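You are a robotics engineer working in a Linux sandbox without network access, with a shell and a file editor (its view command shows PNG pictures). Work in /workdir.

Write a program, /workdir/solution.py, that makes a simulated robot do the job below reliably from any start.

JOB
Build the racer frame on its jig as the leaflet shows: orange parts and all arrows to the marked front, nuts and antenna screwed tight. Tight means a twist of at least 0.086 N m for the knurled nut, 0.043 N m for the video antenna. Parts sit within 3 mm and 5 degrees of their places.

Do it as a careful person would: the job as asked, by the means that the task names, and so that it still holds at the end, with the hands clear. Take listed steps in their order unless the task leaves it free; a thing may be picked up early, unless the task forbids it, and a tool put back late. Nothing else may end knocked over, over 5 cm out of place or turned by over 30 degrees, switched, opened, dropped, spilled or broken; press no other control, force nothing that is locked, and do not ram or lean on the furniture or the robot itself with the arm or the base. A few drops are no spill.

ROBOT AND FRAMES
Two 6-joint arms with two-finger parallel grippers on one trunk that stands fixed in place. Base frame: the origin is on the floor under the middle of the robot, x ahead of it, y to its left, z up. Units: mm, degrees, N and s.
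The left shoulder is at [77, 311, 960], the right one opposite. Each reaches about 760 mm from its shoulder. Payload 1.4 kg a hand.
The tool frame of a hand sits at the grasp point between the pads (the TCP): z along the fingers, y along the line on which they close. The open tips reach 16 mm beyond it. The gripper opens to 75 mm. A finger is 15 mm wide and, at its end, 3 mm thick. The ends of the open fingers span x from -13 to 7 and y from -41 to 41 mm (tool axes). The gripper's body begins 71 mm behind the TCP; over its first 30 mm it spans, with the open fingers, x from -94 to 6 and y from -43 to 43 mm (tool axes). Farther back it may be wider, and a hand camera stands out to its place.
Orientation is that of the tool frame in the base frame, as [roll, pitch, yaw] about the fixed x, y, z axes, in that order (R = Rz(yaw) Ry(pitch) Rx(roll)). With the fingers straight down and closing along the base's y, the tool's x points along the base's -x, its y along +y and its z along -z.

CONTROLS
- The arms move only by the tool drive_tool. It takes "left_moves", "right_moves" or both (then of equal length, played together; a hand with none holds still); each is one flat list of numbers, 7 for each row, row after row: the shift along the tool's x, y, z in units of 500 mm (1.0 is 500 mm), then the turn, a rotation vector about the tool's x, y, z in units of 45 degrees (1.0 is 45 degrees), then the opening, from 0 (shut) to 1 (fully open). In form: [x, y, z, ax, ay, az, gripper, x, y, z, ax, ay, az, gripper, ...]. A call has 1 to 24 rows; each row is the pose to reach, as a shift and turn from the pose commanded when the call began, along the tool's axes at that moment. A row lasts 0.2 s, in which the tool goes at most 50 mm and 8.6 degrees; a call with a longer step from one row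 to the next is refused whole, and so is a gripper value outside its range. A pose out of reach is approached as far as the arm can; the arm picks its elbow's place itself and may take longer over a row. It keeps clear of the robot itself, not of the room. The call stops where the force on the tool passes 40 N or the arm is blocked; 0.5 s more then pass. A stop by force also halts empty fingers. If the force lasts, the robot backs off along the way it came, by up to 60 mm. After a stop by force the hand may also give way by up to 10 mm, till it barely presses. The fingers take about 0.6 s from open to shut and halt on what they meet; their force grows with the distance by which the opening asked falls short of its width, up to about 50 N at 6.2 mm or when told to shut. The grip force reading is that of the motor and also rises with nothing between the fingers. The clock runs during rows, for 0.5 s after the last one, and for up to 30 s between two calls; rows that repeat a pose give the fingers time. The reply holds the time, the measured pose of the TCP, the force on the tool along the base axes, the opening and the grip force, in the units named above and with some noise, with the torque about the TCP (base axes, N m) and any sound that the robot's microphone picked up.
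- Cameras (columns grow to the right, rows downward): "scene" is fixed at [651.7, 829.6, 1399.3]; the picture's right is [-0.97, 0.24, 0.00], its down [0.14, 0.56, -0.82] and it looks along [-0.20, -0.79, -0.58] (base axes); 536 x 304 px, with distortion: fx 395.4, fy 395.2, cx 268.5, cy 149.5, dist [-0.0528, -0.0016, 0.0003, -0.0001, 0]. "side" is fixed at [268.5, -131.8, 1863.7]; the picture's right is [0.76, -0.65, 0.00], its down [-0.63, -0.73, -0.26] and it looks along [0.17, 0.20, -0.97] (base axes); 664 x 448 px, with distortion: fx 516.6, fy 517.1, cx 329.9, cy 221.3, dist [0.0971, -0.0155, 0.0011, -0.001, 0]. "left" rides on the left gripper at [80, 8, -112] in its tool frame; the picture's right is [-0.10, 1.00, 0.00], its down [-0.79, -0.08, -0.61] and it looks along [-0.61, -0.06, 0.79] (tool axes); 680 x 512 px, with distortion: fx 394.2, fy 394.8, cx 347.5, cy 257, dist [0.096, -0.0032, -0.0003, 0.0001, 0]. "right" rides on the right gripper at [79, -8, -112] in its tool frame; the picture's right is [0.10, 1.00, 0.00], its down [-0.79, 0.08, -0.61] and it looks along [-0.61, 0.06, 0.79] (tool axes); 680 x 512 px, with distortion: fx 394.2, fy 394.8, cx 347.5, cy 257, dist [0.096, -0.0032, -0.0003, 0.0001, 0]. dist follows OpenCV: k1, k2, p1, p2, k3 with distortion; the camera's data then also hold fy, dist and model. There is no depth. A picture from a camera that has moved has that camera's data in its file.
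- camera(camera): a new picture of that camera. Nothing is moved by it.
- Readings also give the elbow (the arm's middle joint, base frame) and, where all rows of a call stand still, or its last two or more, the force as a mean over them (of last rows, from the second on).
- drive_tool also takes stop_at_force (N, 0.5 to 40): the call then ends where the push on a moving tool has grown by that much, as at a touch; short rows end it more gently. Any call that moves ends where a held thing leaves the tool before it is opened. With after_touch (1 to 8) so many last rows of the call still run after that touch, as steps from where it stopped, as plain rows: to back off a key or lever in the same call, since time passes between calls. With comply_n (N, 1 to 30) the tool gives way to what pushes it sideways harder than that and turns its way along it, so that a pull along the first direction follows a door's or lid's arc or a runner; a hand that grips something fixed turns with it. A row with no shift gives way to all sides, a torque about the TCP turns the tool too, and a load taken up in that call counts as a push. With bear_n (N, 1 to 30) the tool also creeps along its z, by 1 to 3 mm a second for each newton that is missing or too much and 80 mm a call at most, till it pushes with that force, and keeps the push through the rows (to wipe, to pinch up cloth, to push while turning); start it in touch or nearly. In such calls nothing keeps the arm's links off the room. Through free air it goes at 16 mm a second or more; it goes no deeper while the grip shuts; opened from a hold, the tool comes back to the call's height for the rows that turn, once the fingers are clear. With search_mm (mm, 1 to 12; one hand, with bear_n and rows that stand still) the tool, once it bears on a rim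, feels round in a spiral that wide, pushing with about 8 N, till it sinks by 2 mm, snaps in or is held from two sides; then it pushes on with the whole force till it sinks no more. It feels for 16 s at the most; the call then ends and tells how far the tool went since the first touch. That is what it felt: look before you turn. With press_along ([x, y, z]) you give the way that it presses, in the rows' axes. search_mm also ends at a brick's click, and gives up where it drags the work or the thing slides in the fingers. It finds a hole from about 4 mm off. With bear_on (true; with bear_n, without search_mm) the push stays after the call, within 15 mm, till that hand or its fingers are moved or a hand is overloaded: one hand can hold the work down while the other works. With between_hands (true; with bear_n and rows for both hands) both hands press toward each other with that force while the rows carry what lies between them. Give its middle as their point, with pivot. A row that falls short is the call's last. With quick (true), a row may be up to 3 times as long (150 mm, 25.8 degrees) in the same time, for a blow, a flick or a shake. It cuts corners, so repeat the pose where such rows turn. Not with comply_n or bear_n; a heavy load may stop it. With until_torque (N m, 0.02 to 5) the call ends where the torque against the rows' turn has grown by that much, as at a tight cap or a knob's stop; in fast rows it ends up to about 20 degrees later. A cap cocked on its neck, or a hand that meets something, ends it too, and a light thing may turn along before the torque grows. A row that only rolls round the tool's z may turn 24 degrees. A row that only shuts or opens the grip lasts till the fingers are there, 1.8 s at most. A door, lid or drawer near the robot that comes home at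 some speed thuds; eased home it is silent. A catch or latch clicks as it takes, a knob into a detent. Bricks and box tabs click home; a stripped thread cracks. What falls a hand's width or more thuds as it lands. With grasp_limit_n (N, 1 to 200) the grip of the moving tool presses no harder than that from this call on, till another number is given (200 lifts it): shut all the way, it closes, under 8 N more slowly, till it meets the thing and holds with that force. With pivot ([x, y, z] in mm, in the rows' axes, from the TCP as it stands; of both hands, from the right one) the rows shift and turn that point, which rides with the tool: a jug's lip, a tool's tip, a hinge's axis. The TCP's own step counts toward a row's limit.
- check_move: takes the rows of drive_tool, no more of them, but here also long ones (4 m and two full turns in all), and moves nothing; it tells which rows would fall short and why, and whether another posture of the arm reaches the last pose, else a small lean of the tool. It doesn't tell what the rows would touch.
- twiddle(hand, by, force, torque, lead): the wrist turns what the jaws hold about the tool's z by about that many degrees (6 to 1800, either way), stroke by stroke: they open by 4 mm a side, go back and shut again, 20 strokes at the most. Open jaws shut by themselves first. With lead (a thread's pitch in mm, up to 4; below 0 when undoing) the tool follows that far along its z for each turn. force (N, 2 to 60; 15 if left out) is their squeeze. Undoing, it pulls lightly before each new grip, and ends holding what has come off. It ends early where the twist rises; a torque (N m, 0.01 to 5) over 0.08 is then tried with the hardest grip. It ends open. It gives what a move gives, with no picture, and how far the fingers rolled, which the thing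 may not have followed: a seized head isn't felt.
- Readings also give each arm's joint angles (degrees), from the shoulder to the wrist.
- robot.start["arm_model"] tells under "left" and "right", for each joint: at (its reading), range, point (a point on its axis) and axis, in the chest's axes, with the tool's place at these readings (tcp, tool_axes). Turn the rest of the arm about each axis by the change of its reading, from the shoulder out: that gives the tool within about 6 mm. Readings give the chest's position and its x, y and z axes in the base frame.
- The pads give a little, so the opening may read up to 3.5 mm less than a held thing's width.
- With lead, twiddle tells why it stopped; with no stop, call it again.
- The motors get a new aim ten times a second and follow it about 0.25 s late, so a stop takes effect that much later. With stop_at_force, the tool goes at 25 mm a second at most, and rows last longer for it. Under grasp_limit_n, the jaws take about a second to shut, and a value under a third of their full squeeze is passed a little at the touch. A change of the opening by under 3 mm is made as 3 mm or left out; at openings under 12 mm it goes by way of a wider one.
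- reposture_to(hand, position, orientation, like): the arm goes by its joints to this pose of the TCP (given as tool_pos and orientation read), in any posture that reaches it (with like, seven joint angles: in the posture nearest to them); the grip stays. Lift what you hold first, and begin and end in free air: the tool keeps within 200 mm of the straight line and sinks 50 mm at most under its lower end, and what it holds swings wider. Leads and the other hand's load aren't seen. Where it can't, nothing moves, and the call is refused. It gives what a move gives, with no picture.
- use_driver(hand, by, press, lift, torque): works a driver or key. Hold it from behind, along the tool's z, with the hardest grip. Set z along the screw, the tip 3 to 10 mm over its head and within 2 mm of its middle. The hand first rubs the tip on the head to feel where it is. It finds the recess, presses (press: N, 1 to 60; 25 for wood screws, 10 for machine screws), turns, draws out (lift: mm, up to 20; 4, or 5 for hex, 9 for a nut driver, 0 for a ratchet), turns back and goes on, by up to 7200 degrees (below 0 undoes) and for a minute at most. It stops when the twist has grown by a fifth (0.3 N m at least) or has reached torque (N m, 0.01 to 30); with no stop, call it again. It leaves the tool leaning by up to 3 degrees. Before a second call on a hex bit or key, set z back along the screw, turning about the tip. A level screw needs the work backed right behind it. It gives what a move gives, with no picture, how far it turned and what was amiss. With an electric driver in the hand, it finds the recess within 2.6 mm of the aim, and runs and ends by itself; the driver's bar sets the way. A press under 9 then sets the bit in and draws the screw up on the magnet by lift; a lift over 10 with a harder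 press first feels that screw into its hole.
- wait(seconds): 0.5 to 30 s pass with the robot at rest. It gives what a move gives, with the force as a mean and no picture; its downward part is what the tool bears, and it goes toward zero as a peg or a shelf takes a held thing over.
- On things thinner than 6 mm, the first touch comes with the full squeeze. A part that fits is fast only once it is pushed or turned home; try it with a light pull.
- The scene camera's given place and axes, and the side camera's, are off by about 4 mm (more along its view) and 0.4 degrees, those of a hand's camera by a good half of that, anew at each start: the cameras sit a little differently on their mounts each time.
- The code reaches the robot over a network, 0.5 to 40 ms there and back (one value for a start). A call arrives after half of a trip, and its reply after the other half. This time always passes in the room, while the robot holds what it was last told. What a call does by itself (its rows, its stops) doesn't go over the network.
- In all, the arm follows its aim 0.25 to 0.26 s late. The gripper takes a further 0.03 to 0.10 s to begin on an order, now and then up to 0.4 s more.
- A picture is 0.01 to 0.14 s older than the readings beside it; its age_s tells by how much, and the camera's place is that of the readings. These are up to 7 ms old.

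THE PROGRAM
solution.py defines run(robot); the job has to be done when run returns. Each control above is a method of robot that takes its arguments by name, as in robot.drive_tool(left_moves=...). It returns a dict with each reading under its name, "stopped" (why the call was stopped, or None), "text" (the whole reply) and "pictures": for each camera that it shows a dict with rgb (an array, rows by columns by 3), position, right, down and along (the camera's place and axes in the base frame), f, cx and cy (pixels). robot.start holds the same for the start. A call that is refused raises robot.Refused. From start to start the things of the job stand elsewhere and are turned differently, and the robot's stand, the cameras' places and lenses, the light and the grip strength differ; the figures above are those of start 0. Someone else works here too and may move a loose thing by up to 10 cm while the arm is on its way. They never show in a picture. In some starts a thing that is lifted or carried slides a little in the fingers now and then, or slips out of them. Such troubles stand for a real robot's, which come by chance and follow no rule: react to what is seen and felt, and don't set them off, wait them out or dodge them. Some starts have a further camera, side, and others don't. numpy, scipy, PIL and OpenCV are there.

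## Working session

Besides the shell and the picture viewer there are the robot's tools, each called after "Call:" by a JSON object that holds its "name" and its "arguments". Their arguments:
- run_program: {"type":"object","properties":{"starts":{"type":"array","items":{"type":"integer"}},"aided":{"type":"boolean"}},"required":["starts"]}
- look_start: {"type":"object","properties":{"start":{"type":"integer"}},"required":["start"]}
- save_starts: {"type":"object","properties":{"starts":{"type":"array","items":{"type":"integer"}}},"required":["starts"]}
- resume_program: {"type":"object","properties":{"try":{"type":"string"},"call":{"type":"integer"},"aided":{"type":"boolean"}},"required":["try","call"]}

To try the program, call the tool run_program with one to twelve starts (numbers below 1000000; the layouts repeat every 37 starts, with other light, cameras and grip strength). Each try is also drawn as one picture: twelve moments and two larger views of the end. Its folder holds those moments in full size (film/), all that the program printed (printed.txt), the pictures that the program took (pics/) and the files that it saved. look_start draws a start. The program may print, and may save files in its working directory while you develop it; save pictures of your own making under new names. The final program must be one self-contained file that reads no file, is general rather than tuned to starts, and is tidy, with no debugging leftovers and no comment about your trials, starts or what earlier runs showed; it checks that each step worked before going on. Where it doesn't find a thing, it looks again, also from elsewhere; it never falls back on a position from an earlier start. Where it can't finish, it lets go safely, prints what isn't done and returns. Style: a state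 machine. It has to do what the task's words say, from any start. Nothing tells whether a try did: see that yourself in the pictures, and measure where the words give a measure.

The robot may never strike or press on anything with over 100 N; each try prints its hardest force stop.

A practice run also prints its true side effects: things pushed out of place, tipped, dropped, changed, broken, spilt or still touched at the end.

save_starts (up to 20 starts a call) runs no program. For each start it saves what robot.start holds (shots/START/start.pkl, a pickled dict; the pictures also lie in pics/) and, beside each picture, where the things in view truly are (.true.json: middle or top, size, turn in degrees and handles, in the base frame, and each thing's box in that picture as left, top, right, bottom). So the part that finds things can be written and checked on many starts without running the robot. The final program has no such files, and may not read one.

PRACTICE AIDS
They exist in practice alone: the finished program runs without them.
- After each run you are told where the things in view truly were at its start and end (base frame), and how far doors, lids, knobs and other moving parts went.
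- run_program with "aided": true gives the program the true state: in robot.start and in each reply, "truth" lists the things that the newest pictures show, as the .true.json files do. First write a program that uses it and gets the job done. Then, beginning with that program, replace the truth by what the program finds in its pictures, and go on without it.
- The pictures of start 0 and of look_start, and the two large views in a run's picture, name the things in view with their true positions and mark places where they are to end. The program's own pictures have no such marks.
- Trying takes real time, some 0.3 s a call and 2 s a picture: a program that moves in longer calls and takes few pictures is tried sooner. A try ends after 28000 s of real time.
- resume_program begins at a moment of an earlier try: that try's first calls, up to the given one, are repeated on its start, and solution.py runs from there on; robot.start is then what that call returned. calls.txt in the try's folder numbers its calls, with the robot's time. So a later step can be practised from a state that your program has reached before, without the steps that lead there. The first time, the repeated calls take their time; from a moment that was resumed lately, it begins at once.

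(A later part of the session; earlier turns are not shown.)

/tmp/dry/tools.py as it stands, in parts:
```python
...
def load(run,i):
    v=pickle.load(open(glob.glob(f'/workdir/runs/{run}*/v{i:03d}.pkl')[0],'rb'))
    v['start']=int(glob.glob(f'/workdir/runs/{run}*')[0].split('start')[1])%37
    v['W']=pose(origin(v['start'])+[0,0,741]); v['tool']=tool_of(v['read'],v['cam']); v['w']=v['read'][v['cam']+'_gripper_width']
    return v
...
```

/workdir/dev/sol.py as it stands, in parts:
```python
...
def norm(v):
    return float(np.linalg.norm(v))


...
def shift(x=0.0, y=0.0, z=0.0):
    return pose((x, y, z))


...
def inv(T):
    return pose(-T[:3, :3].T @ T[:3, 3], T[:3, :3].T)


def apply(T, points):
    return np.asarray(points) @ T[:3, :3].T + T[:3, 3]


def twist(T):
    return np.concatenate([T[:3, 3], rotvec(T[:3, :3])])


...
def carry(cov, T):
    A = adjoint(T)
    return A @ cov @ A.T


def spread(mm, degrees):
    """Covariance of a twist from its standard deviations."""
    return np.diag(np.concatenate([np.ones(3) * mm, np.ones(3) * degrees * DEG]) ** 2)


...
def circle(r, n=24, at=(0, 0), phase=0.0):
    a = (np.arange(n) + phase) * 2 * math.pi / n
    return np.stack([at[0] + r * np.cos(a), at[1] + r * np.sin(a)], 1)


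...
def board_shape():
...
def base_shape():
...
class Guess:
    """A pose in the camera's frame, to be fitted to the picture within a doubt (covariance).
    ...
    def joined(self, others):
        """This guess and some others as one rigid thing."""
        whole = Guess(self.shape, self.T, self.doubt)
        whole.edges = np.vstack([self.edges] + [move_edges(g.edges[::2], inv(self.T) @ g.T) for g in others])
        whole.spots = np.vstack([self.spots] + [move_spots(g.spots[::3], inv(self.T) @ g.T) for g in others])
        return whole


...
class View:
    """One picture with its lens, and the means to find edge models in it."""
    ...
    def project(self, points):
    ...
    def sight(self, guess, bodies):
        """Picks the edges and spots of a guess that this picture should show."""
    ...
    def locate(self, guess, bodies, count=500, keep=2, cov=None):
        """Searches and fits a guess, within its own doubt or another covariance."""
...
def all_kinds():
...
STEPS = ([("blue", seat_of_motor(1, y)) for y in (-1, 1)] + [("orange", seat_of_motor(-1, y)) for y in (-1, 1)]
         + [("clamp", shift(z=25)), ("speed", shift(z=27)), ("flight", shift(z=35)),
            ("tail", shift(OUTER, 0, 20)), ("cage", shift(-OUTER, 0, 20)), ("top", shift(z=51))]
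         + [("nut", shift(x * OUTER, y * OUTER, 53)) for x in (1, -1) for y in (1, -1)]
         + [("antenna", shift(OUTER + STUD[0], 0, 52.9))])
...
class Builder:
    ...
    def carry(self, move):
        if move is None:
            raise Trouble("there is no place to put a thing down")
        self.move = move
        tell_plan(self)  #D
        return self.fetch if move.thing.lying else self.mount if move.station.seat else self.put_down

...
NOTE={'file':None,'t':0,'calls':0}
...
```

View /tmp/m665.png

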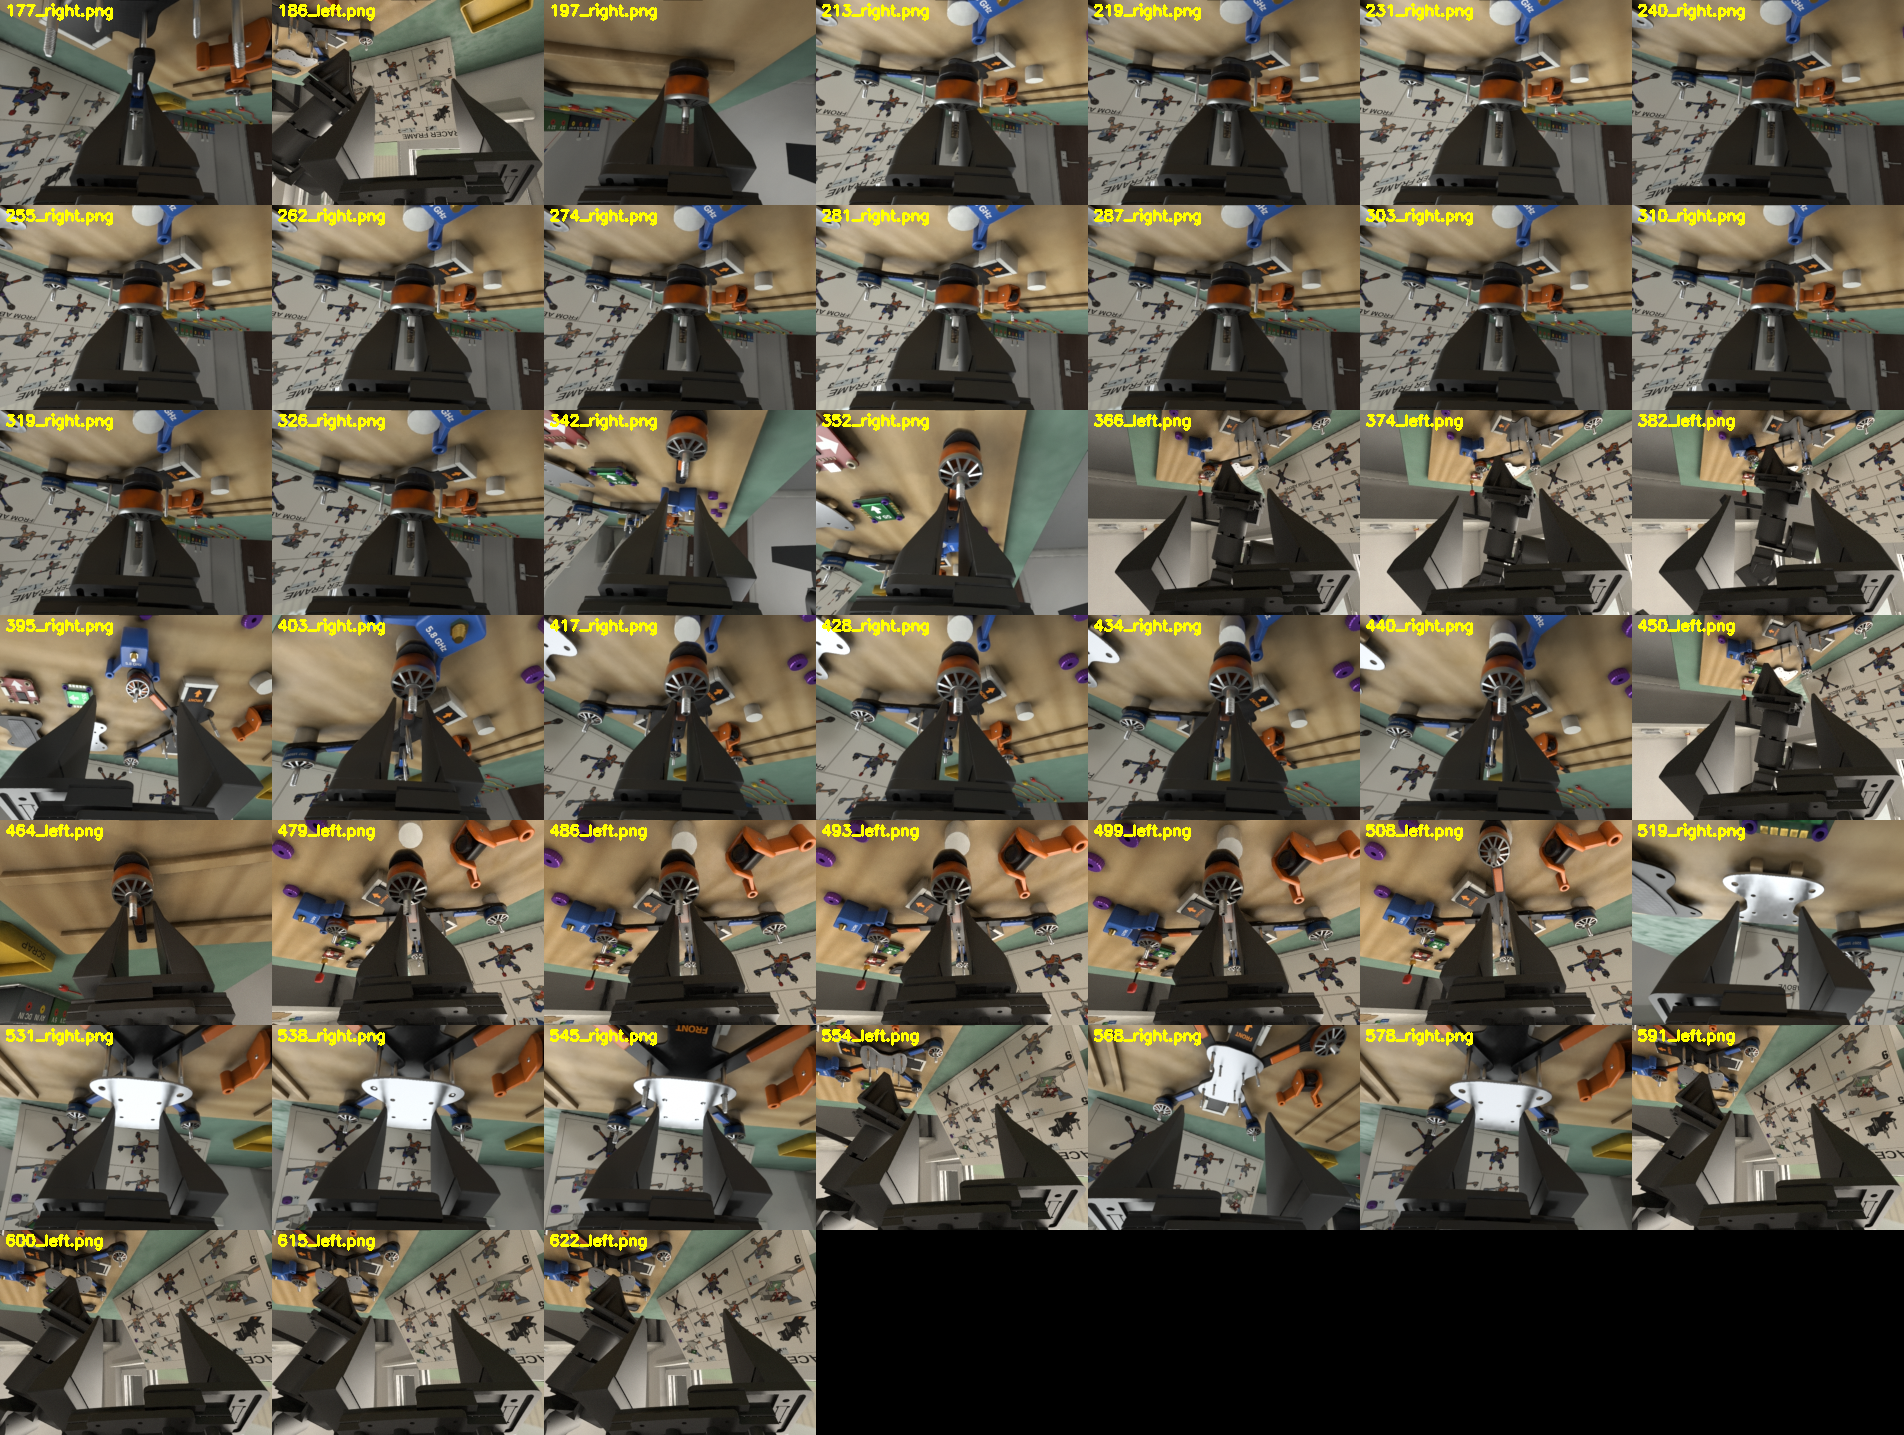

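```bash
cd /workdir; python3 - <<'E'
import cv2,glob,numpy as np
fs=sorted(glob.glob('runs/034_start665/pics/*.png'),key=lambda f:int(f.split('/')[-1].split('_')[0]))
n=lambda f:int(f.split('/')[-1].split('_')[0])
sel=[f for f in fs if 536<=n(f)<=592]
print([f.split('/')[-1] for f in sel])
ims=[]
for f in sel[:25]:
    im=cv2.imread(f)
    im=im[0:300,140:540] if 'right' in f else im[0:300,0:400]
    im=im.copy(); cv2.putText(im,f.split('/')[-1],(5,290),0,0.6,(0,255,255),2); ims.append(im)
while len(ims)%5: ims.append(ims[0]*0)
cv2.imwrite('/tmp/m665.png',np.vstack([np.hstack(ims[k:k+5]) for k in range(0,len(ims),5)]))
E
grep -n "def within" -A8 src/30_vision.py; grep -n "def sight" -A32 src/30_vision.py; grep -n "^def hidden" -A22 src/*.py; cat dev/dry.py | head -60
```

```text
['536_left.png', '538_right.png', '539_left.png', '541_right.png', '542_left.png', '545_right.png', '546_left.png', '550_right.png', '551_left.png', '554_left.png', '555_right.png', '560_left.png', '566_right.png', '568_right.png', '570_right.png', '572_right.png', '575_right.png', '578_right.png', '582_right.png', '583_left.png', '590_right.png', '591_left.png']
101:    def within(self, points, border=4):
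102-        uv = self.project(points)
103-        return ((points[..., 2] > 30) & (uv[..., 0] > border) & (uv[..., 0] < self.width - border)
104-                & (uv[..., 1] > border) & (uv[..., 1] < self.height - border))
105-
106-    def uncovered(self, points, bodies):
107-        keep = self.within(points) & ~behind_balls(points, self.balls)
108-        keep[keep] = ~hidden(points[keep], self.fingers, 0.8)
109-        keep[keep] = ~hidden(points[keep], bodies)
112:    def sight(self, guess, bodies):
113-        """Picks the edges and spots of a guess that this picture should show."""
114-        T = guess.T
115-        edges, spots = facing(guess.shape.edges, T), facing_spots(guess.shape.spots, T)
116-        rows = np.vstack([edges[:, :3], spots[:, :3]])
117-        own = self.within(apply(T, rows))
118-        if own.any():
119-            own = ~hidden(apply(T, rows), [(guess.shape, T)])
120-        keep = own.copy()
121-        keep[own] = self.uncovered(apply(T, rows[own]), bodies)
122-        guess.edges, guess.spots = edges[keep[:len(edges)]], spots[keep[len(edges):]]
123-        guess.exposed = len(guess.edges) / max(1, own[:len(edges)].sum())
124-
125-    def outline(self, edges, T):
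126-        """Pixels of the edge rows, and their unit normals in the picture."""
127-        points = apply(T, edges[:, :3])
128-        uv = self.project(points)
129-        along = unit(self.project(points + 0.1 * edges[:, 3:6] @ T[:3, :3].T) - uv)
130-        return uv, along[:, ::-1] * [1, -1]
131-
132-    def contrast(self, step, brightness):
133-        return step / (self.grain + 0.03 * brightness + 1.0)
134-
135-    def edge_map(self, blur):
136-        """For each direction, how near each pixel is to such an edge; clutter counts less from afar."""
137-        if 0 not in self._maps:
138-            gx, gy = (cv2.Sobel(self.smooth, cv2.CV_32F, *d, scale=0.25) for d in ((1, 0), (0, 1)))
139-            ones = np.ones((1, 3), np.float32)
140-            xx, yy, xy = (cv2.transform(g, ones) for g in (gx * gx, gy * gy, gx * gy))
141-            size, angle = cv2.cartToPolar(xx - yy, 2 * xy)
142-            strength = self.contrast(np.sqrt(size), cv2.transform(self.smooth, ones / 3))
143-            strength = np.clip((strength - 1.2) / 3.5, 0, 1)
144-            maps = [strength * np.clip(np.cos(angle - np.float32(2 * math.pi * k / self.BINS)), 0, 1) ** 2
src/10_geom.py:307:def hidden(points, bodies, margin=-0.3):
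src/10_geom.py-308-    """Which points (camera frame) lie behind a solid of the bodies [(shape, pose), ...]."""
src/10_geom.py-309-    out = np.zeros(len(points), bool)
src/10_geom.py-310-    distance = np.linalg.norm(points, axis=1)
src/10_geom.py-311-    rays = points / distance[:, None]
src/10_geom.py-312-    for shape, T in bodies if len(points) else ():
src/10_geom.py-313-        local, eye = apply(inv(T), points), inv(T)[:3, 3]
src/10_geom.py-314-        centres = apply(T, [s.centre for s in shape.solids])
src/10_geom.py-315-        along = rays @ centres.T
src/10_geom.py-316-        radii = np.array([s.radius for s in shape.solids]) + max(margin, 0)
src/10_geom.py-317-        near = ((centres ** 2).sum(1) - along ** 2 < radii ** 2) & (along - radii < distance[:, None])
src/10_geom.py-318-        for k in np.flatnonzero(near.any(0)):
src/10_geom.py-319-            i = np.flatnonzero(near[:, k] & ~out)
src/10_geom.py-320-            planes = shape.solids[k].planes
src/10_geom.py-321-            here = local[i] @ planes[:, :3].T + planes[:, 3] - margin
src/10_geom.py-322-            there = planes[:, :3] @ eye + planes[:, 3] - margin
src/10_geom.py-323-            t = here / (here - there + 1e-9)
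src/10_geom.py-324-            enter = np.where(here > 0, np.where(there > 0, 2, t), 0).max(1)
src/10_geom.py-325-            leave = np.where((there > 0) & (here <= 0), t, 1).min(1)
src/10_geom.py-326-            out[i] = enter < leave
src/10_geom.py-327-    return out
src/10_geom.py-328-
src/10_geom.py-329-
"""dry run of the whole state machine on an ideal robot"""
import sys;sys.path.insert(0,'dev')
from fake import *
import traceback,os
class Dry:
    class Refused(Exception): pass
    def __init__(s,w,start): s.w=w;s.start=start;s.p={h:tool_reading(start,h) for h in('left','right')};s.o={'left':75.,'right':75.};s.t=0;s.n=0
    def check_move(s,**k): return {'text':'every row is in reach'}
    def drive_tool(s,quick=False,until_torque=None,**k):
        stop=None;s.n+=1
        for h in s.p:
            if h+'_moves' not in k: continue
            r=np.array(k[h+'_moves']).reshape(-1,7);assert 1<=len(r)<=24,len(r);s.t+=.2*len(r)+.5
            Ts=[s.p[h]]+[s.p[h]@untwist(np.r_[x[:3]*500,x[3:6]*45*DEG]) for x in r]
            for A,B in zip(Ts,Ts[1:]): assert norm(A[:3,3]-B[:3,3])<=50*(1+2*quick) and angle_between(A,B)<=8.6*(1+2*quick),('step',norm(A[:3,3]-B[:3,3]),angle_between(A,B))
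            a_=[a for a in s.w.arms if a.hand==h][0];room=backward(inv(a_.shoulder)@np.array(Ts))[1].min()
            if room<-.5: LOG.append(f'LIMIT {h} {room:.1f} '+traceback.extract_stack()[-5].name+' '+traceback.extract_stack()[-6].name)
            s.p[h]=Ts[-1];o=r[-1,6]*75
            if until_torque: s.p[h]=Ts[6];stop='torque'
            b=s.b;arm=[a for a in s.w.arms if a.hand==h][0]
            if o<1: o=(arm.held.width if arm.held else b.thing.kind.widths[0 if b.thing.goal is not None else b.move.grasp])-1
            s.o[h]=o
        out={'stopped':stop,'text':''}
        for h,T in s.p.items():
            from scipy.spatial.transform import Rotation as Ro
            out.update({h+'_tool_pos':T[:3,3],h+'_orientation':Ro.from_matrix(T[:3,:3]).as_euler('xyz',degrees=True),h+'_gripper_width':s.o[h],h+'_force':np.zeros(3),h+'_torque':np.zeros(3),h+'_gripper_force':0})
        return out
class Fit: share=1.0;edges=[0]
def look(w,*arms,wanted=None):
    w.robot.t+=.8*len(arms);return {t:Fit for t in [w.frame]+w.things if t.T is not None}
sol.World.look=look
LOG=[]
def nt(*a):
    s=' '.join(f'{x:.1f}' if isinstance(x,float) else str(x) for x in a)
    if s.startswith(('TROUBLE','NOTE sweep','PLAN')) or 'route' in s and a[5]<-3: LOG.append(s)
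sol.note=nt
def dry(s,verbose=False):
    w=fake_world(s);r=Dry(w,w.robot.start);w.robot=r
    for a in w.arms: a.robot=r;a.errors[3]=float(os.environ.get('OFF3',0))*DEG
    b=Builder.__new__(Builder);_W=sol.World;sol.World=lambda r:w;b.__init__(r);sol.World=_W;r.b=b
    keys={k for k,_ in STEPS};miss=[t.kind for t in w.missing()]
    for k in miss: b.steps.remove([x for x in b.steps if w.kinds[x[0]] is k][-1])
    LOG.clear();t0=time.process_time()
    try: b.run(b.survey)
    except Exception: traceback.print_exc()
    picks=sum('PLAN' in l and 'held' not in l for l in LOG)
    print('start',s,'missing',[k.name for k in miss],'left',len(b.steps),'sim',round(r.t),'cpu',round(time.process_time()-t0),'calls',r.n,'picks',picks,flush=True)
    for l in LOG:
        if verbose or not l.startswith(('PLAN','NOTE')): print('    ',l[:150])
    print('    ',[l[11:] for l in LOG if 'sweep' in l])
if __name__=='__main__':
    for s in sys.argv[1:]: dry(int(s.rstrip('v')),s.endswith('v'))
```

View /tmp/m665.png

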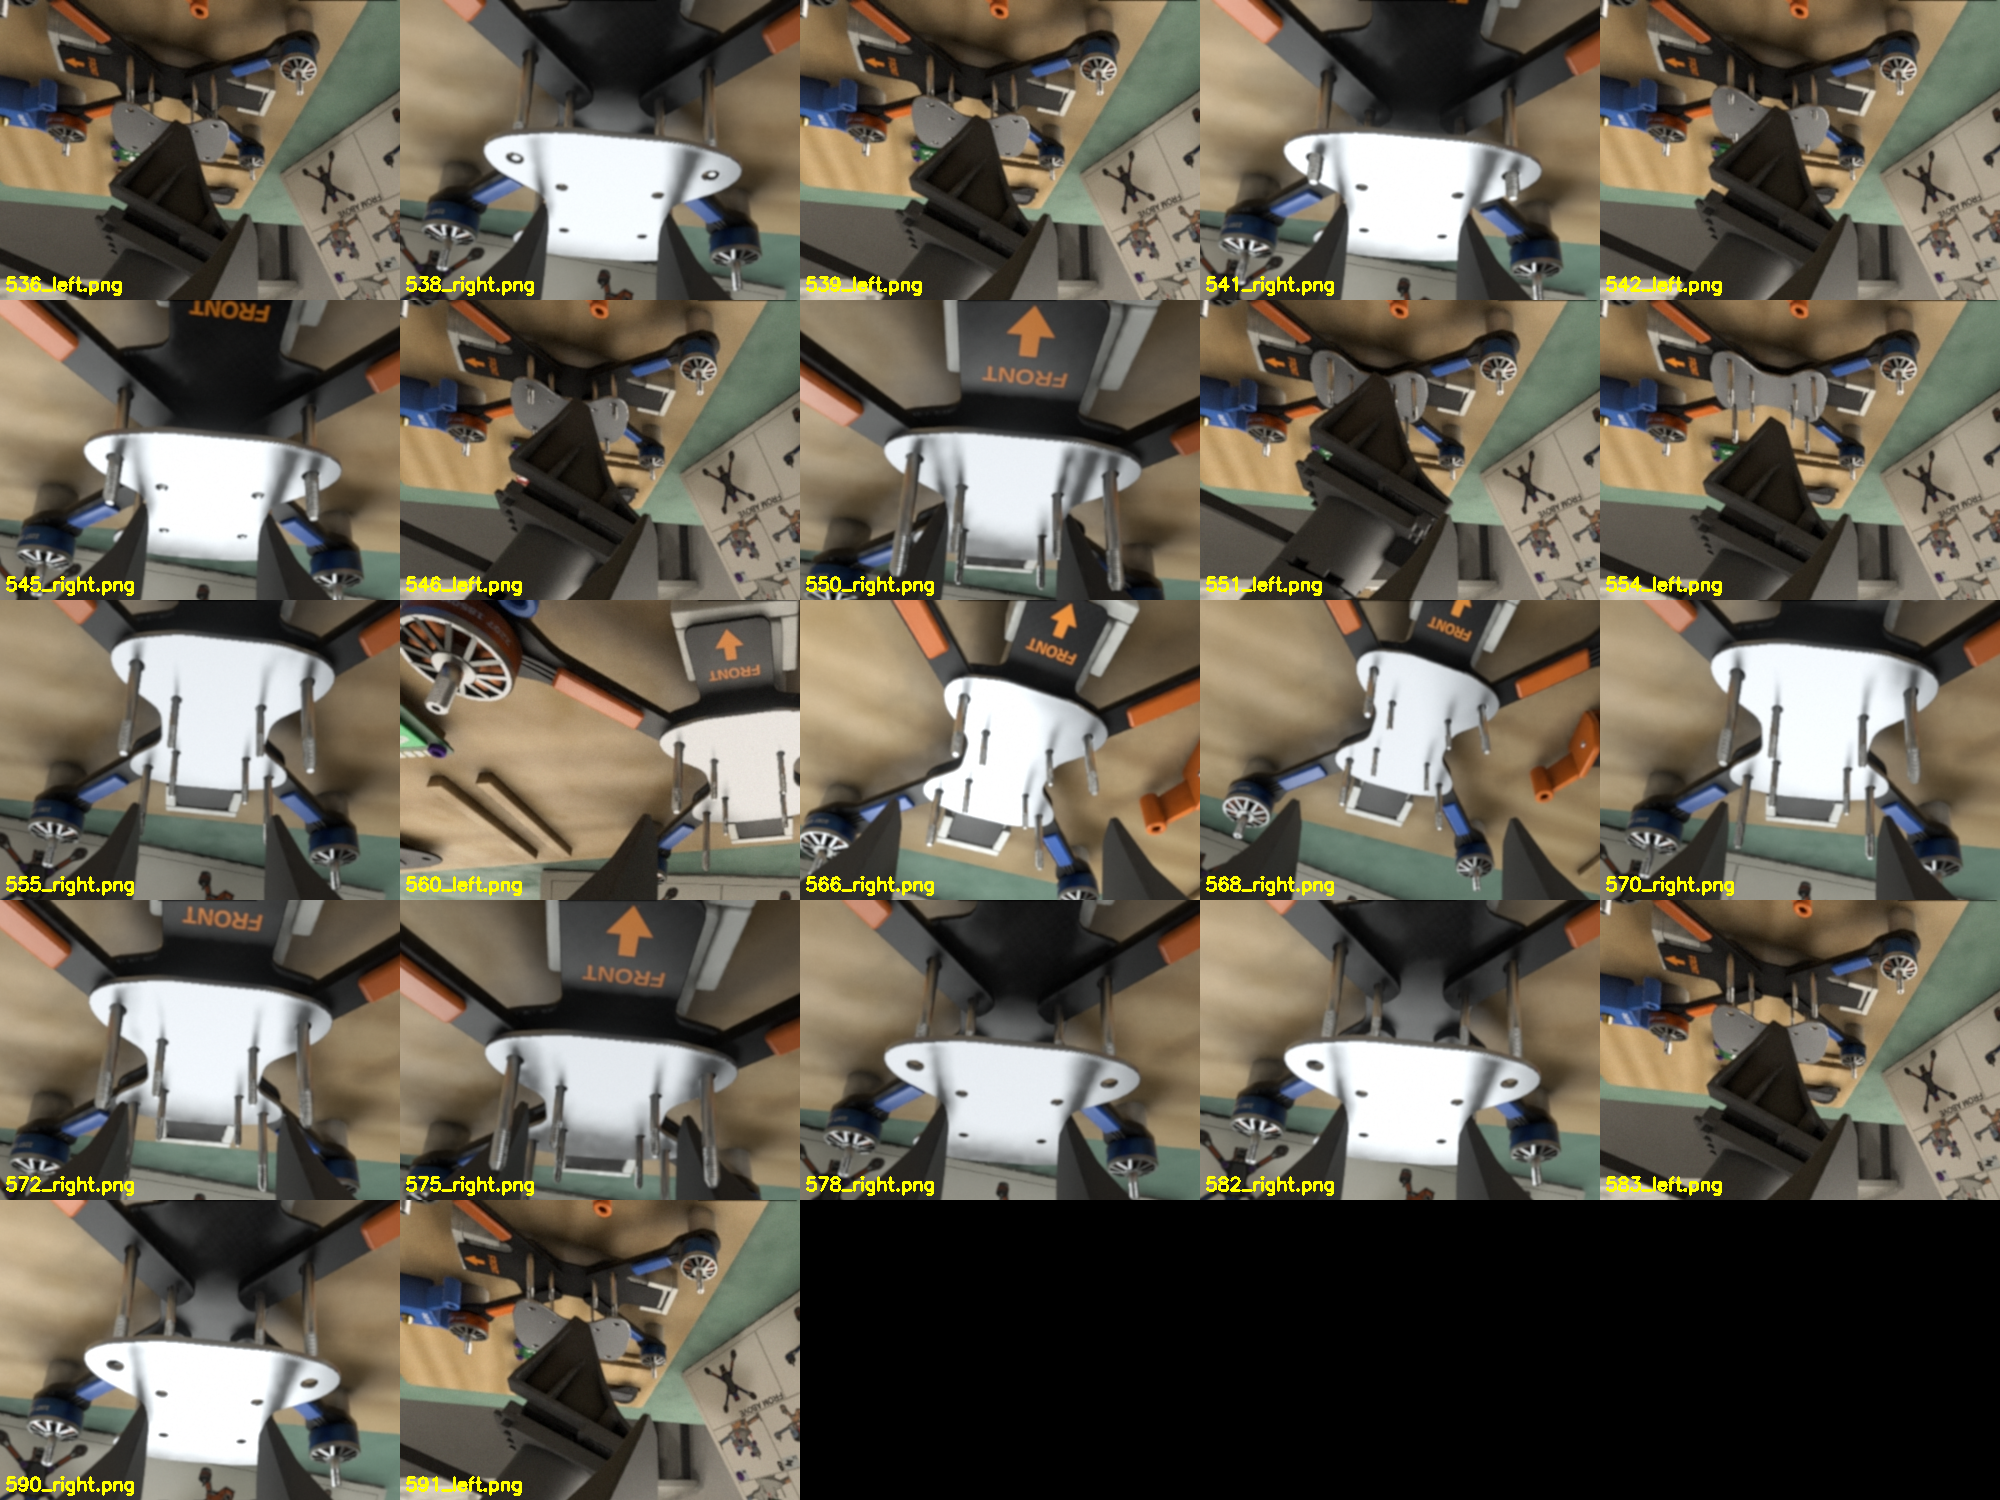

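```bash
cd /workdir; cat dev/fake.py | head -50; cat runs/034_start665/pics/566_right.json; grep -n "class View" -A28 src/30_vision.py; grep -n "class Guess" -A40 src/30_vision.py; python3 - <<'E'
import cv2,glob,numpy as np
fs=sorted(glob.glob('runs/034_start665/pics/*.png'),key=lambda f:int(f.split('/')[-1].split('_')[0]))
n=lambda f:int(f.split('/')[-1].split('_')[0])
sel=[f for f in fs if 590<=n(f)<=700]
print([f.split('/')[-1] for f in sel])
ims=[]
for f in sel[:30]:
    im=cv2.imread(f)
    im=im[0:260,140:540] if 'right' in f else im[0:260,0:400]
    im=im.copy(); cv2.putText(im,f.split('/')[-1],(5,250),0,0.6,(0,255,255),2); ims.append(im)
while len(ims)%5: ims.append(ims[0]*0)
cv2.imwrite('/tmp/m665.png',np.vstack([np.hstack(ims[k:k+5]) for k in range(0,len(ims),5)]))
E
```

```text
from ba import *
import sol;sol.NOTE['print']=0
class R: pass
KEY={'orange motor arm':'orange','blue motor arm':'blue','arm clamp':'clamp','top plate':'top','speed controller':'speed','flight controller':'flight','knurled nut':'nut','camera cage':'cage','tail mount':'tail','video antenna':'antenna'}
_k=all_kinds();sol.all_kinds=lambda:_k
def fake_world(s):
    r=R();r.start=pickle.load(open(f'/workdir/shots/{s}/start.pkl','rb'));o=origin(s)+[0,0,741]
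    sol.find_board=lambda r:pose(o);w=World(r)
    for t in truth_things(s):
        if t['name'] not in KEY: continue
        kind=w.kinds[KEY[t['name']]];e,c,yaw=KINDS[t['name']];th=[x for x in w.things if x.kind is kind and x.T is None]
        if not th: continue
        rest=kind.rests[1 if t['tilt']>60 else 0];c=np.array(c,float)
        T=pose(np.array(t['centre'])-o)@turn(z=t['yaw']+yaw)@pose(R=rest[:3,:3])@pose(-c)
        if t['name']=='tail mount' and t['tilt']>60 and s in(3,6,19,31):
            T=pose(R=kind.rests[2+s%2][:3,:3]);T=pose(np.array(t['centre'])-o)@turn(z=t['yaw']+90-np.degrees(np.arctan2(T[1,2],T[0,2])))@T@pose(-c)
        low=apply(T,kind.cloud)[:,2].min();lv=min([0,-11,support(apply(T,kind.cloud))],key=lambda z:abs(z-low))
        th[0].set(raised(T,lv-low),spread(.3,.3))
    return w
def tdesc(T):
    y=T[:3,1];yaw=np.degrees(np.arctan2(-y[0],y[1]));f=np.array([np.cos(yaw*DEG),np.sin(yaw*DEG),0]);return f'y{yaw:.0f}t{np.degrees(np.arctan2(T[:3,2]@f,-T[2,2])):.0f}'
if __name__=='__main__':
  for s in map(int,sys.argv[1:]):
    w=fake_world(s);print('start',s,origin(s)[:2],[t.kind.name for t in w.missing()]);t0=time.time()
    for key,seat in STEPS:
        c=[t for t in w.things if t.kind is w.kinds[key] and t.goal is None and t.T is not None]
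        if not c: continue
        th=c[0];out=''
        for n in range(5):
            m=plan(w,th,seat)
            if m is None: out+=' NONE';break
            G=th.kind.grasps[m.grasp];out+=f" [{m.cost:.1f} {m.arm.hand[0]} w{th.kind.widths[m.grasp]:.0f} {tdesc(m.tool)}>{tdesc(m.place@G)} "+(f"rel{m.detail}]" if m.station.seat else f"@{m.place[0,3]:.0f},{m.place[1,3]:.0f}]")
            th.T=m.place
            if m.station.seat: break
        th.T=seat;th.goal=seat;print(f'  {key:7}',out)
    print('  time',round(time.time()-t0))
{"position": [414.5, -71.9, 926.6], "right": [-0.3191, 0.947, 0.0388], "down": [0.5983, 0.1696, 0.7832], "along": [0.735, 0.2731, -0.6206], "f": 394.2, "cx": 347.5, "cy": 257.0, "fy": 394.8, "dist": [0.096, -0.0032, -0.0003, 0.0001, 0], "model": "radial", "age_s": 0.019}65:class View:
66-    """One picture with its lens, and the means to find edge models in it."""
67-
68-    BINS = 8
69-
70-    def __init__(self, picture):
71-        self.rgb = np.ascontiguousarray(picture["rgb"])
72-        self.height, self.width = self.rgb.shape[:2]
73-        self.focal = np.array([picture["f"], picture.get("fy", picture["f"])])
74-        self.centre = np.array([picture["cx"], picture["cy"]])
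75-        self.dist = np.asarray(picture.get("dist", np.zeros(5)), float)
76-        axes = np.column_stack([picture["right"], picture["down"], picture["along"]])
77-        u, _, vt = np.linalg.svd(axes)
78-        self.given = pose(picture["position"], u @ vt)
79-        self.smooth = cv2.GaussianBlur(self.rgb.astype(np.float32), (0, 0), 0.7)
80-        self.fingers, self.balls = [], np.zeros((0, 4))
81-        self._maps = {}
82-        self._colours = None
83-        steps = np.linalg.norm(self.smooth[2::3, 2::3] - self.smooth[:-2:3, :-2:3], axis=2)
84-        self.grain = max(1.0, float(np.percentile(steps, 35)))
85-
86-    def project(self, points):
87-        depth = np.maximum(points[..., 2], 1.0)
88-        x, y = np.clip(points[..., 0] / depth, -2, 2), np.clip(points[..., 1] / depth, -2, 2)
89-        k1, k2, p1, p2 = self.dist[:4]
90-        r = x * x + y * y
91-        gain = 1 + r * (k1 + k2 * r)
92-        u = x * gain + 2 * p1 * x * y + p2 * (r + 2 * x * x)
93-        v = y * gain + 2 * p2 * x * y + p1 * (r + 2 * y * y)
26:class Guess:
27-    """A pose in the camera's frame, to be fitted to the picture within a doubt (covariance).
28-
29-    After the fit, share tells how much of its outline the picture shows, tint how well
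30-    the colours agree, and exposed how much of it should be in sight at all.
31-    """
32-
33-    def __init__(self, shape, T, doubt):
34-        self.shape = shape
35-        self.T = self.prior = T
36-        self.cov = self.doubt = doubt
37-        self.edges, self.spots = shape.edges[:0], shape.spots[:0]
38-        self.share = self.tint = self.exposed = 0.0
39-        self.evidence = None
40-
41-    @property
42-    def quality(self):
43-        return self.share + 0.4 * self.tint
44-
45-    def joined(self, others):
46-        """This guess and some others as one rigid thing."""
47-        whole = Guess(self.shape, self.T, self.doubt)
48-        whole.edges = np.vstack([self.edges] + [move_edges(g.edges[::2], inv(self.T) @ g.T) for g in others])
49-        whole.spots = np.vstack([self.spots] + [move_spots(g.spots[::3], inv(self.T) @ g.T) for g in others])
50-        return whole
51-
52-
53-def facing(edges, T):
54-    """The edge rows of a thing at T (camera frame) that are turned to the camera."""
55-    sight = unit(edges[:, :3] - inv(T)[:3, 3])
56-    front1, front2 = ((sight * edges[:, k:k + 3]).sum(1) < 0 for k in (6, 9))
57-    keep = np.where(edges[:, 12] > 0, front1 != front2, front1 | front2)
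58-    return edges[keep & (np.abs((sight * edges[:, 3:6]).sum(1)) < 0.985)]
59-
60-
61-def facing_spots(spots, T):
62-    return spots[(unit(spots[:, :3] - inv(T)[:3, 3]) * spots[:, 3:6]).sum(1) < -0.12]
63-
64-
65-class View:
66-    """One picture with its lens, and the means to find edge models in it."""
['590_right.png', '591_left.png', '596_right.png', '597_left.png', '599_right.png', '600_left.png', '607_right.png', '608_left.png', '614_right.png', '615_left.png', '618_right.png', '619_left.png', '621_right.png', '622_left.png', '624_right.png', '625_left.png', '627_right.png', '628_left.png', '630_right.png', '631_left.png', '636_right.png', '637_left.png', '640_left.png', '641_right.png', '646_left.png', '651_right.png', '654_right.png', '656_right.png', '658_right.png', '662_right.png', '665_right.png', '669_right.png', '670_left.png', '676_right.png', '677_left.png', '679_right.png', '680_left.png', '686_right.png', '687_left.png', '694_right.png', '695_left.png', '697_right.png', '698_left.png']
```

View /tmp/m665.png

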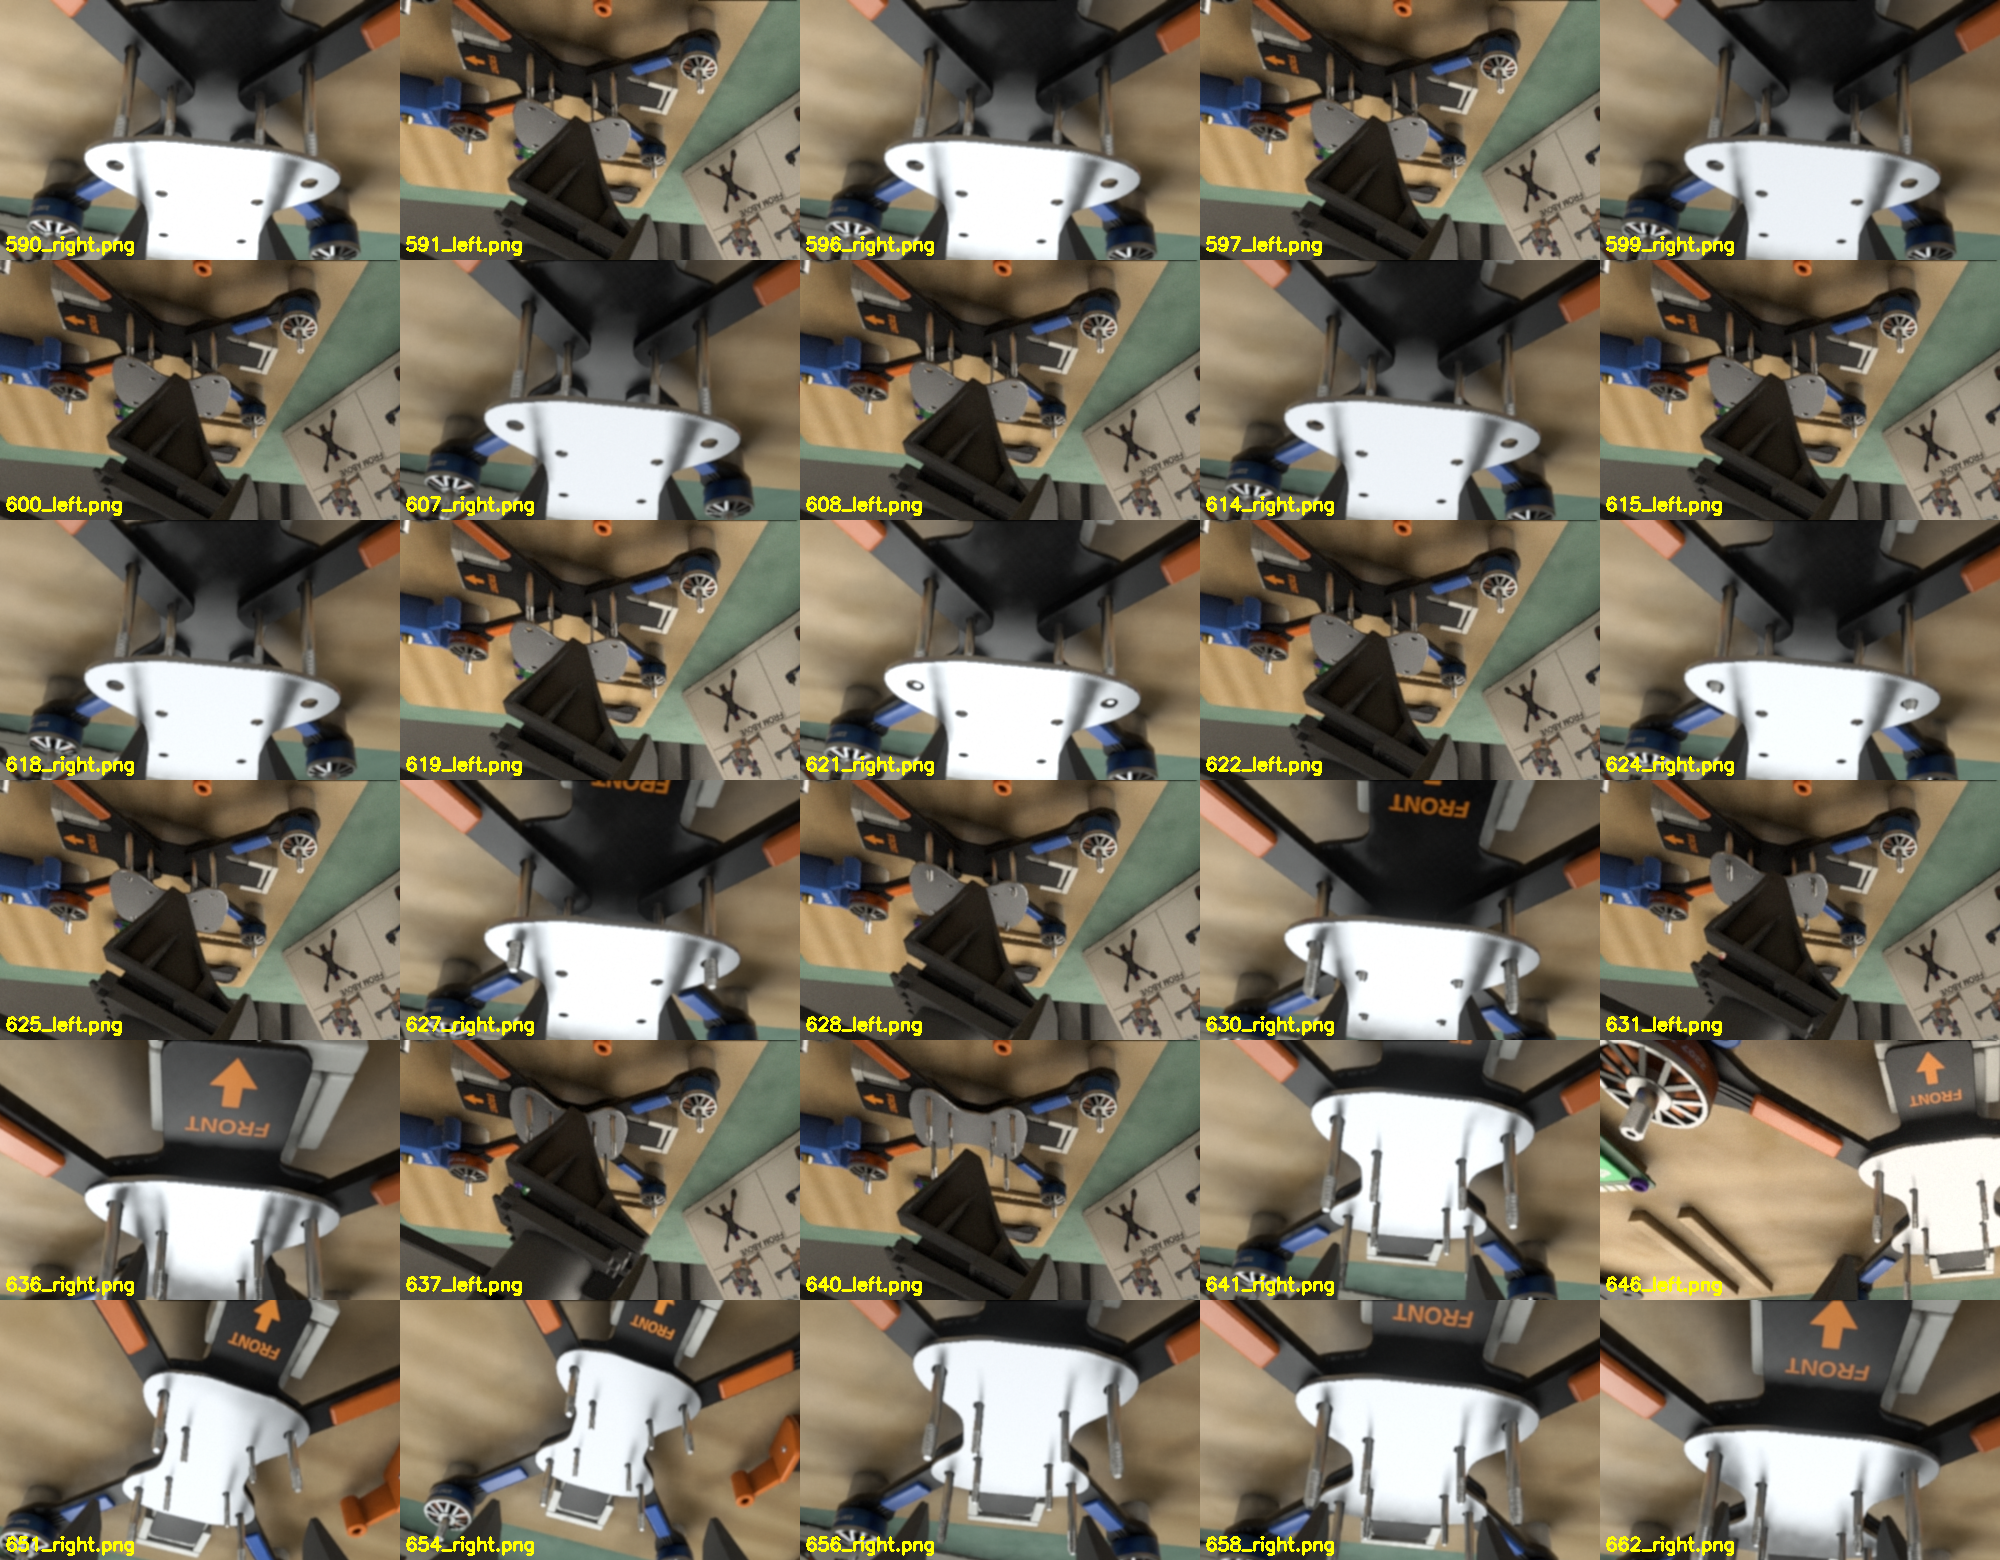

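```bash
cd /workdir; cat > /tmp/meas.py <<'E'
import sys;sys.path.insert(0,'dev')
from ba import *
import sol,json,glob
sol.NOTE['print']=0
K=all_kinds()
run,ox,oy=sys.argv[1],float(sys.argv[2]),float(sys.argv[3])
for name in sys.argv[4:]:
    p=json.load(open(f'runs/{run}/pics/{name}.json'));p['rgb']=cv2.imread(f'runs/{run}/pics/{name}.png')[...,::-1]
    v=View(p);T=inv(v.given)@shift(ox,oy,741)
    board=Guess(board_shape(),T,carry(spread(5,3),inv(T)@shift(z=150)))
    parts=[('frame',base_shape(),np.eye(4))]+[(k,K[k].shape,s) for k,s in STEPS[:5]]
    for it in range(2):
        gs=[Guess(sh,board.T@s,spread(.5,.5)) for _,sh,s in parts]
        for g in [board]+gs: v.sight(g,[(h.shape,h.T) for h in [board]+gs if h is not g])
        f=v.locate(board.joined(gs),None,16000,4,board.doubt);board.T=board.prior=f.T;board.doubt=board.doubt*.1
    out=f'{name} scene {f.share:.2f}'
    fits=[]
    for (k,sh,s) in parts:
        g=Guess(sh,board.T@s,spread(1.5,1.5));v.sight(g,[(h.shape,h.T) for h in [board]+gs if h.shape is not sh])
        g=v.locate(g,None,1500,3);fits.append(g)
        if k=='frame': F=g.T;out+=f"\n   frame {np.round(twist(inv(board.T)@g.T)*[1,1,1,57,57,57],1)} {g.share:.2f}";continue
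        if len(g.edges)<12: continue
        off=apply(inv(F)@g.T,K[k].holes)-apply(s,K[k].holes)
        out+=f"\n   {k} {s[:2,3]} share {g.share:.2f} tint {g.tint:.2f} n {len(g.edges)} tw {np.round(twist(inv(F@s)@g.T)*[1,1,1,57,57,57],1)} xy {np.linalg.norm(off[:,:2],axis=1).max():.1f} z {off[:,2].min():.1f}..{off[:,2].max():.1f}"
    print(out,flush=True)
    im=cv2.resize(cv2.imread(f'runs/{run}/pics/{name}.png'),None,fx=2,fy=2)
    for g in fits:
        for u in v.project(apply(g.T,g.edges[:,:3])): cv2.circle(im,tuple(int(x) for x in u*2+.5),1,(0,255,0),-1)
    cv2.imwrite(f'/tmp/f_{name}.png',im)
E
python3 /tmp/meas.py 034_start665 538 -25 555_right 566_right 560_left 554_left 651_right 654_right; python3 - <<'E'
import cv2,numpy as np
a=[cv2.imread(f'/tmp/f_{n}.png')[0:640,:] for n in ('566_right','560_left')]
b=[cv2.resize(cv2.imread(f'/workdir/runs/034_start665/pics/{n}.png')[0:160,0:340],None,fx=4,fy=4,interpolation=cv2.INTER_CUBIC) for n in ('554_left',)]
cv2.imwrite('/tmp/m.png',np.vstack(a+b))
E
```

```text
555_right scene 0.57
   frame [-1.1 -0.3  1.4 -0.3  0.7  0.4] 0.68
   blue [ 80. -80.] share 0.67 tint 0.89 n 380 tw [ 0.   0.2 -0.9  2.2  0.7  0.6] xy 0.7 z -0.0..0.2
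   blue [80. 80.] share 0.57 tint 0.94 n 384 tw [ 0.5 -2.4 -1.5  0.7  0.7 -1.8] xy 0.7 z -0.5..-0.3
   orange [-80. -80.] share 0.70 tint 1.00 n 45 tw [ 0.2 -0.4 -2.   1.5  1.4 -0.6] xy 0.6 z -0.2..0.3
   orange [-80.  80.] share 0.82 tint 1.00 n 108 tw [ 0.3 -0.1 -1.8 -2.2  1.4  0.1] xy 0.5 z -0.0..0.4
   clamp [0. 0.] share 0.80 tint 1.00 n 354 tw [-0.5  0.2  0.9 -0.2  1.7  0.1] xy 0.6 z -0.1..1.8
566_right scene 0.52
   frame [-0.6  0.2  1.   0.3  0.4  0.3] 0.69
   blue [ 80. -80.] share 0.55 tint 0.57 n 389 tw [ 0.3 -0.7 -0.   0.7 -0.7 -0.6] xy 0.4 z -1.2..-1.0
   blue [80. 80.] share 0.54 tint 0.87 n 379 tw [ 0.4 -2.1 -2.6  1.   0.8 -1.9] xy 1.1 z -1.6..-1.3
   orange [-80. -80.] share 0.87 tint 0.74 n 106 tw [ 0.9 -0.6  0.6  0.7  1.6  0. ] xy 1.1 z 2.7..3.3
   orange [-80.  80.] share 0.56 tint 0.95 n 349 tw [ 0.3 -0.1 -2.5  0.   1.5  0.5] xy 0.9 z -0.6..-0.1
   clamp [0. 0.] share 0.75 tint 1.00 n 347 tw [-0.7  0.   1.3 -0.6  1.9  0. ] xy 0.7 z 0.1..2.5
560_left scene 0.50
   frame [-0.4 -0.2  0.5 -0.5  0.4  0.1] 0.73
   blue [ 80. -80.] share 0.49 tint 0.58 n 379 tw [ 0.1 -0.2 -0.7  1.7  0.3  0.2] xy 0.6 z -0.3..-0.2
   blue [80. 80.] share 0.38 tint 0.19 n 381 tw [-0.2 -1.   0.9 -0.8 -0.8 -0.9] xy 0.6 z -0.4..-0.1
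   orange [-80. -80.] share 0.65 tint 0.47 n 327 tw [ 0.6 -1.7 -0.9 -0.2  0.8 -1.5] xy 0.9 z 0.0..0.3
   orange [-80.  80.] share 0.69 tint 0.92 n 253 tw [ 1.1  1.4 -0.  -1.5  0.8  0.8] xy 1.1 z 1.0..1.3
   clamp [0. 0.] share 0.76 tint 1.00 n 347 tw [-0.7  0.2  1.  -0.2  1.7  0. ] xy 0.8 z 0.1..2.0
554_left scene 0.46
   frame [-0.2 -0.  -0.4  0.6  0.3  0.5] 0.63
   blue [ 80. -80.] share 0.64 tint 0.84 n 361 tw [ 0.3 -0.6  1.8 -1.8 -0.7  0.2] xy 1.0 z 0.6..0.8
   blue [80. 80.] share 0.63 tint 0.84 n 397 tw [ 1.7 -1.   0.3 -1.1  0.7 -1.6] xy 2.3 z 1.1..1.3
   orange [-80. -80.] share 0.57 tint 0.82 n 348 tw [-0.6 -1.4 -0.6 -0.2  0.6 -1.9] xy 1.9 z 0.2..0.4
   orange [-80.  80.] share 0.66 tint 0.99 n 201 tw [ 1.7 -2.  -1.9 -1.6  2.9 -1. ] xy 1.9 z 1.8..2.7
   clamp [0. 0.] share 0.74 tint 1.00 n 336 tw [-0.4  2.5  2.6 -0.6  1.2 -0.3] xy 2.7 z 1.7..3.5
651_right scene 0.52
   frame [-0.4  0.   0.  -0.   0.1  0.1] 0.70
   blue [ 80. -80.] share 0.53 tint 0.55 n 390 tw [ 0.6  0.4  0.3  0.9 -0.5 -0.1] xy 0.8 z -0.6..-0.4
   blue [80. 80.] share 0.60 tint 0.89 n 378 tw [-0.4 -3.6  0.2 -1.   0.6 -2.6] xy 0.6 z 1.0..1.1
   orange [-80. -80.] share 0.81 tint 0.76 n 100 tw [ 0.7 -0.2  0.6  0.7  0.6 -0.1] xy 0.7 z 1.3..1.5
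   orange [-80.  80.] share 0.53 tint 0.98 n 314 tw [-0.1 -1.2 -1.3 -1.6 -0.1  0.2] xy 1.5 z -1.4..-1.4
   clamp [0. 0.] share 0.75 tint 1.00 n 347 tw [-0.1 -0.5  0.9  0.1  1.3 -0. ] xy 0.5 z 0.2..1.6
654_right scene 0.52
   frame [-2.  -0.4  0.3 -0.4  1.5  0.3] 0.73
   blue [ 80. -80.] share 0.59 tint 0.66 n 389 tw [ 1.2  0.7  2.2  2.3 -1.6 -0.2] xy 1.6 z -0.4..0.1
   blue [80. 80.] share 0.64 tint 0.86 n 375 tw [ 1.1 -4.5  1.4 -1.9 -0.2 -3.1] xy 1.3 z 0.9..1.0
   orange [-80. -80.] share 0.77 tint 0.84 n 79 tw [-0.   1.1 -2.  -0.2  1.8  0.6] xy 0.3 z 0.3..0.9
   orange [-80.  80.] share 0.60 tint 0.92 n 342 tw [ 0.5 -2.2 -2.3 -2.7  1.6 -0.7] xy 1.3 z -0.3..0.2
   clamp [0. 0.] share 0.78 tint 1.00 n 351 tw [ 0.1 -0.5  1.6  0.3  0.3 -0.2] xy 0.6 z 1.3..1.8
```

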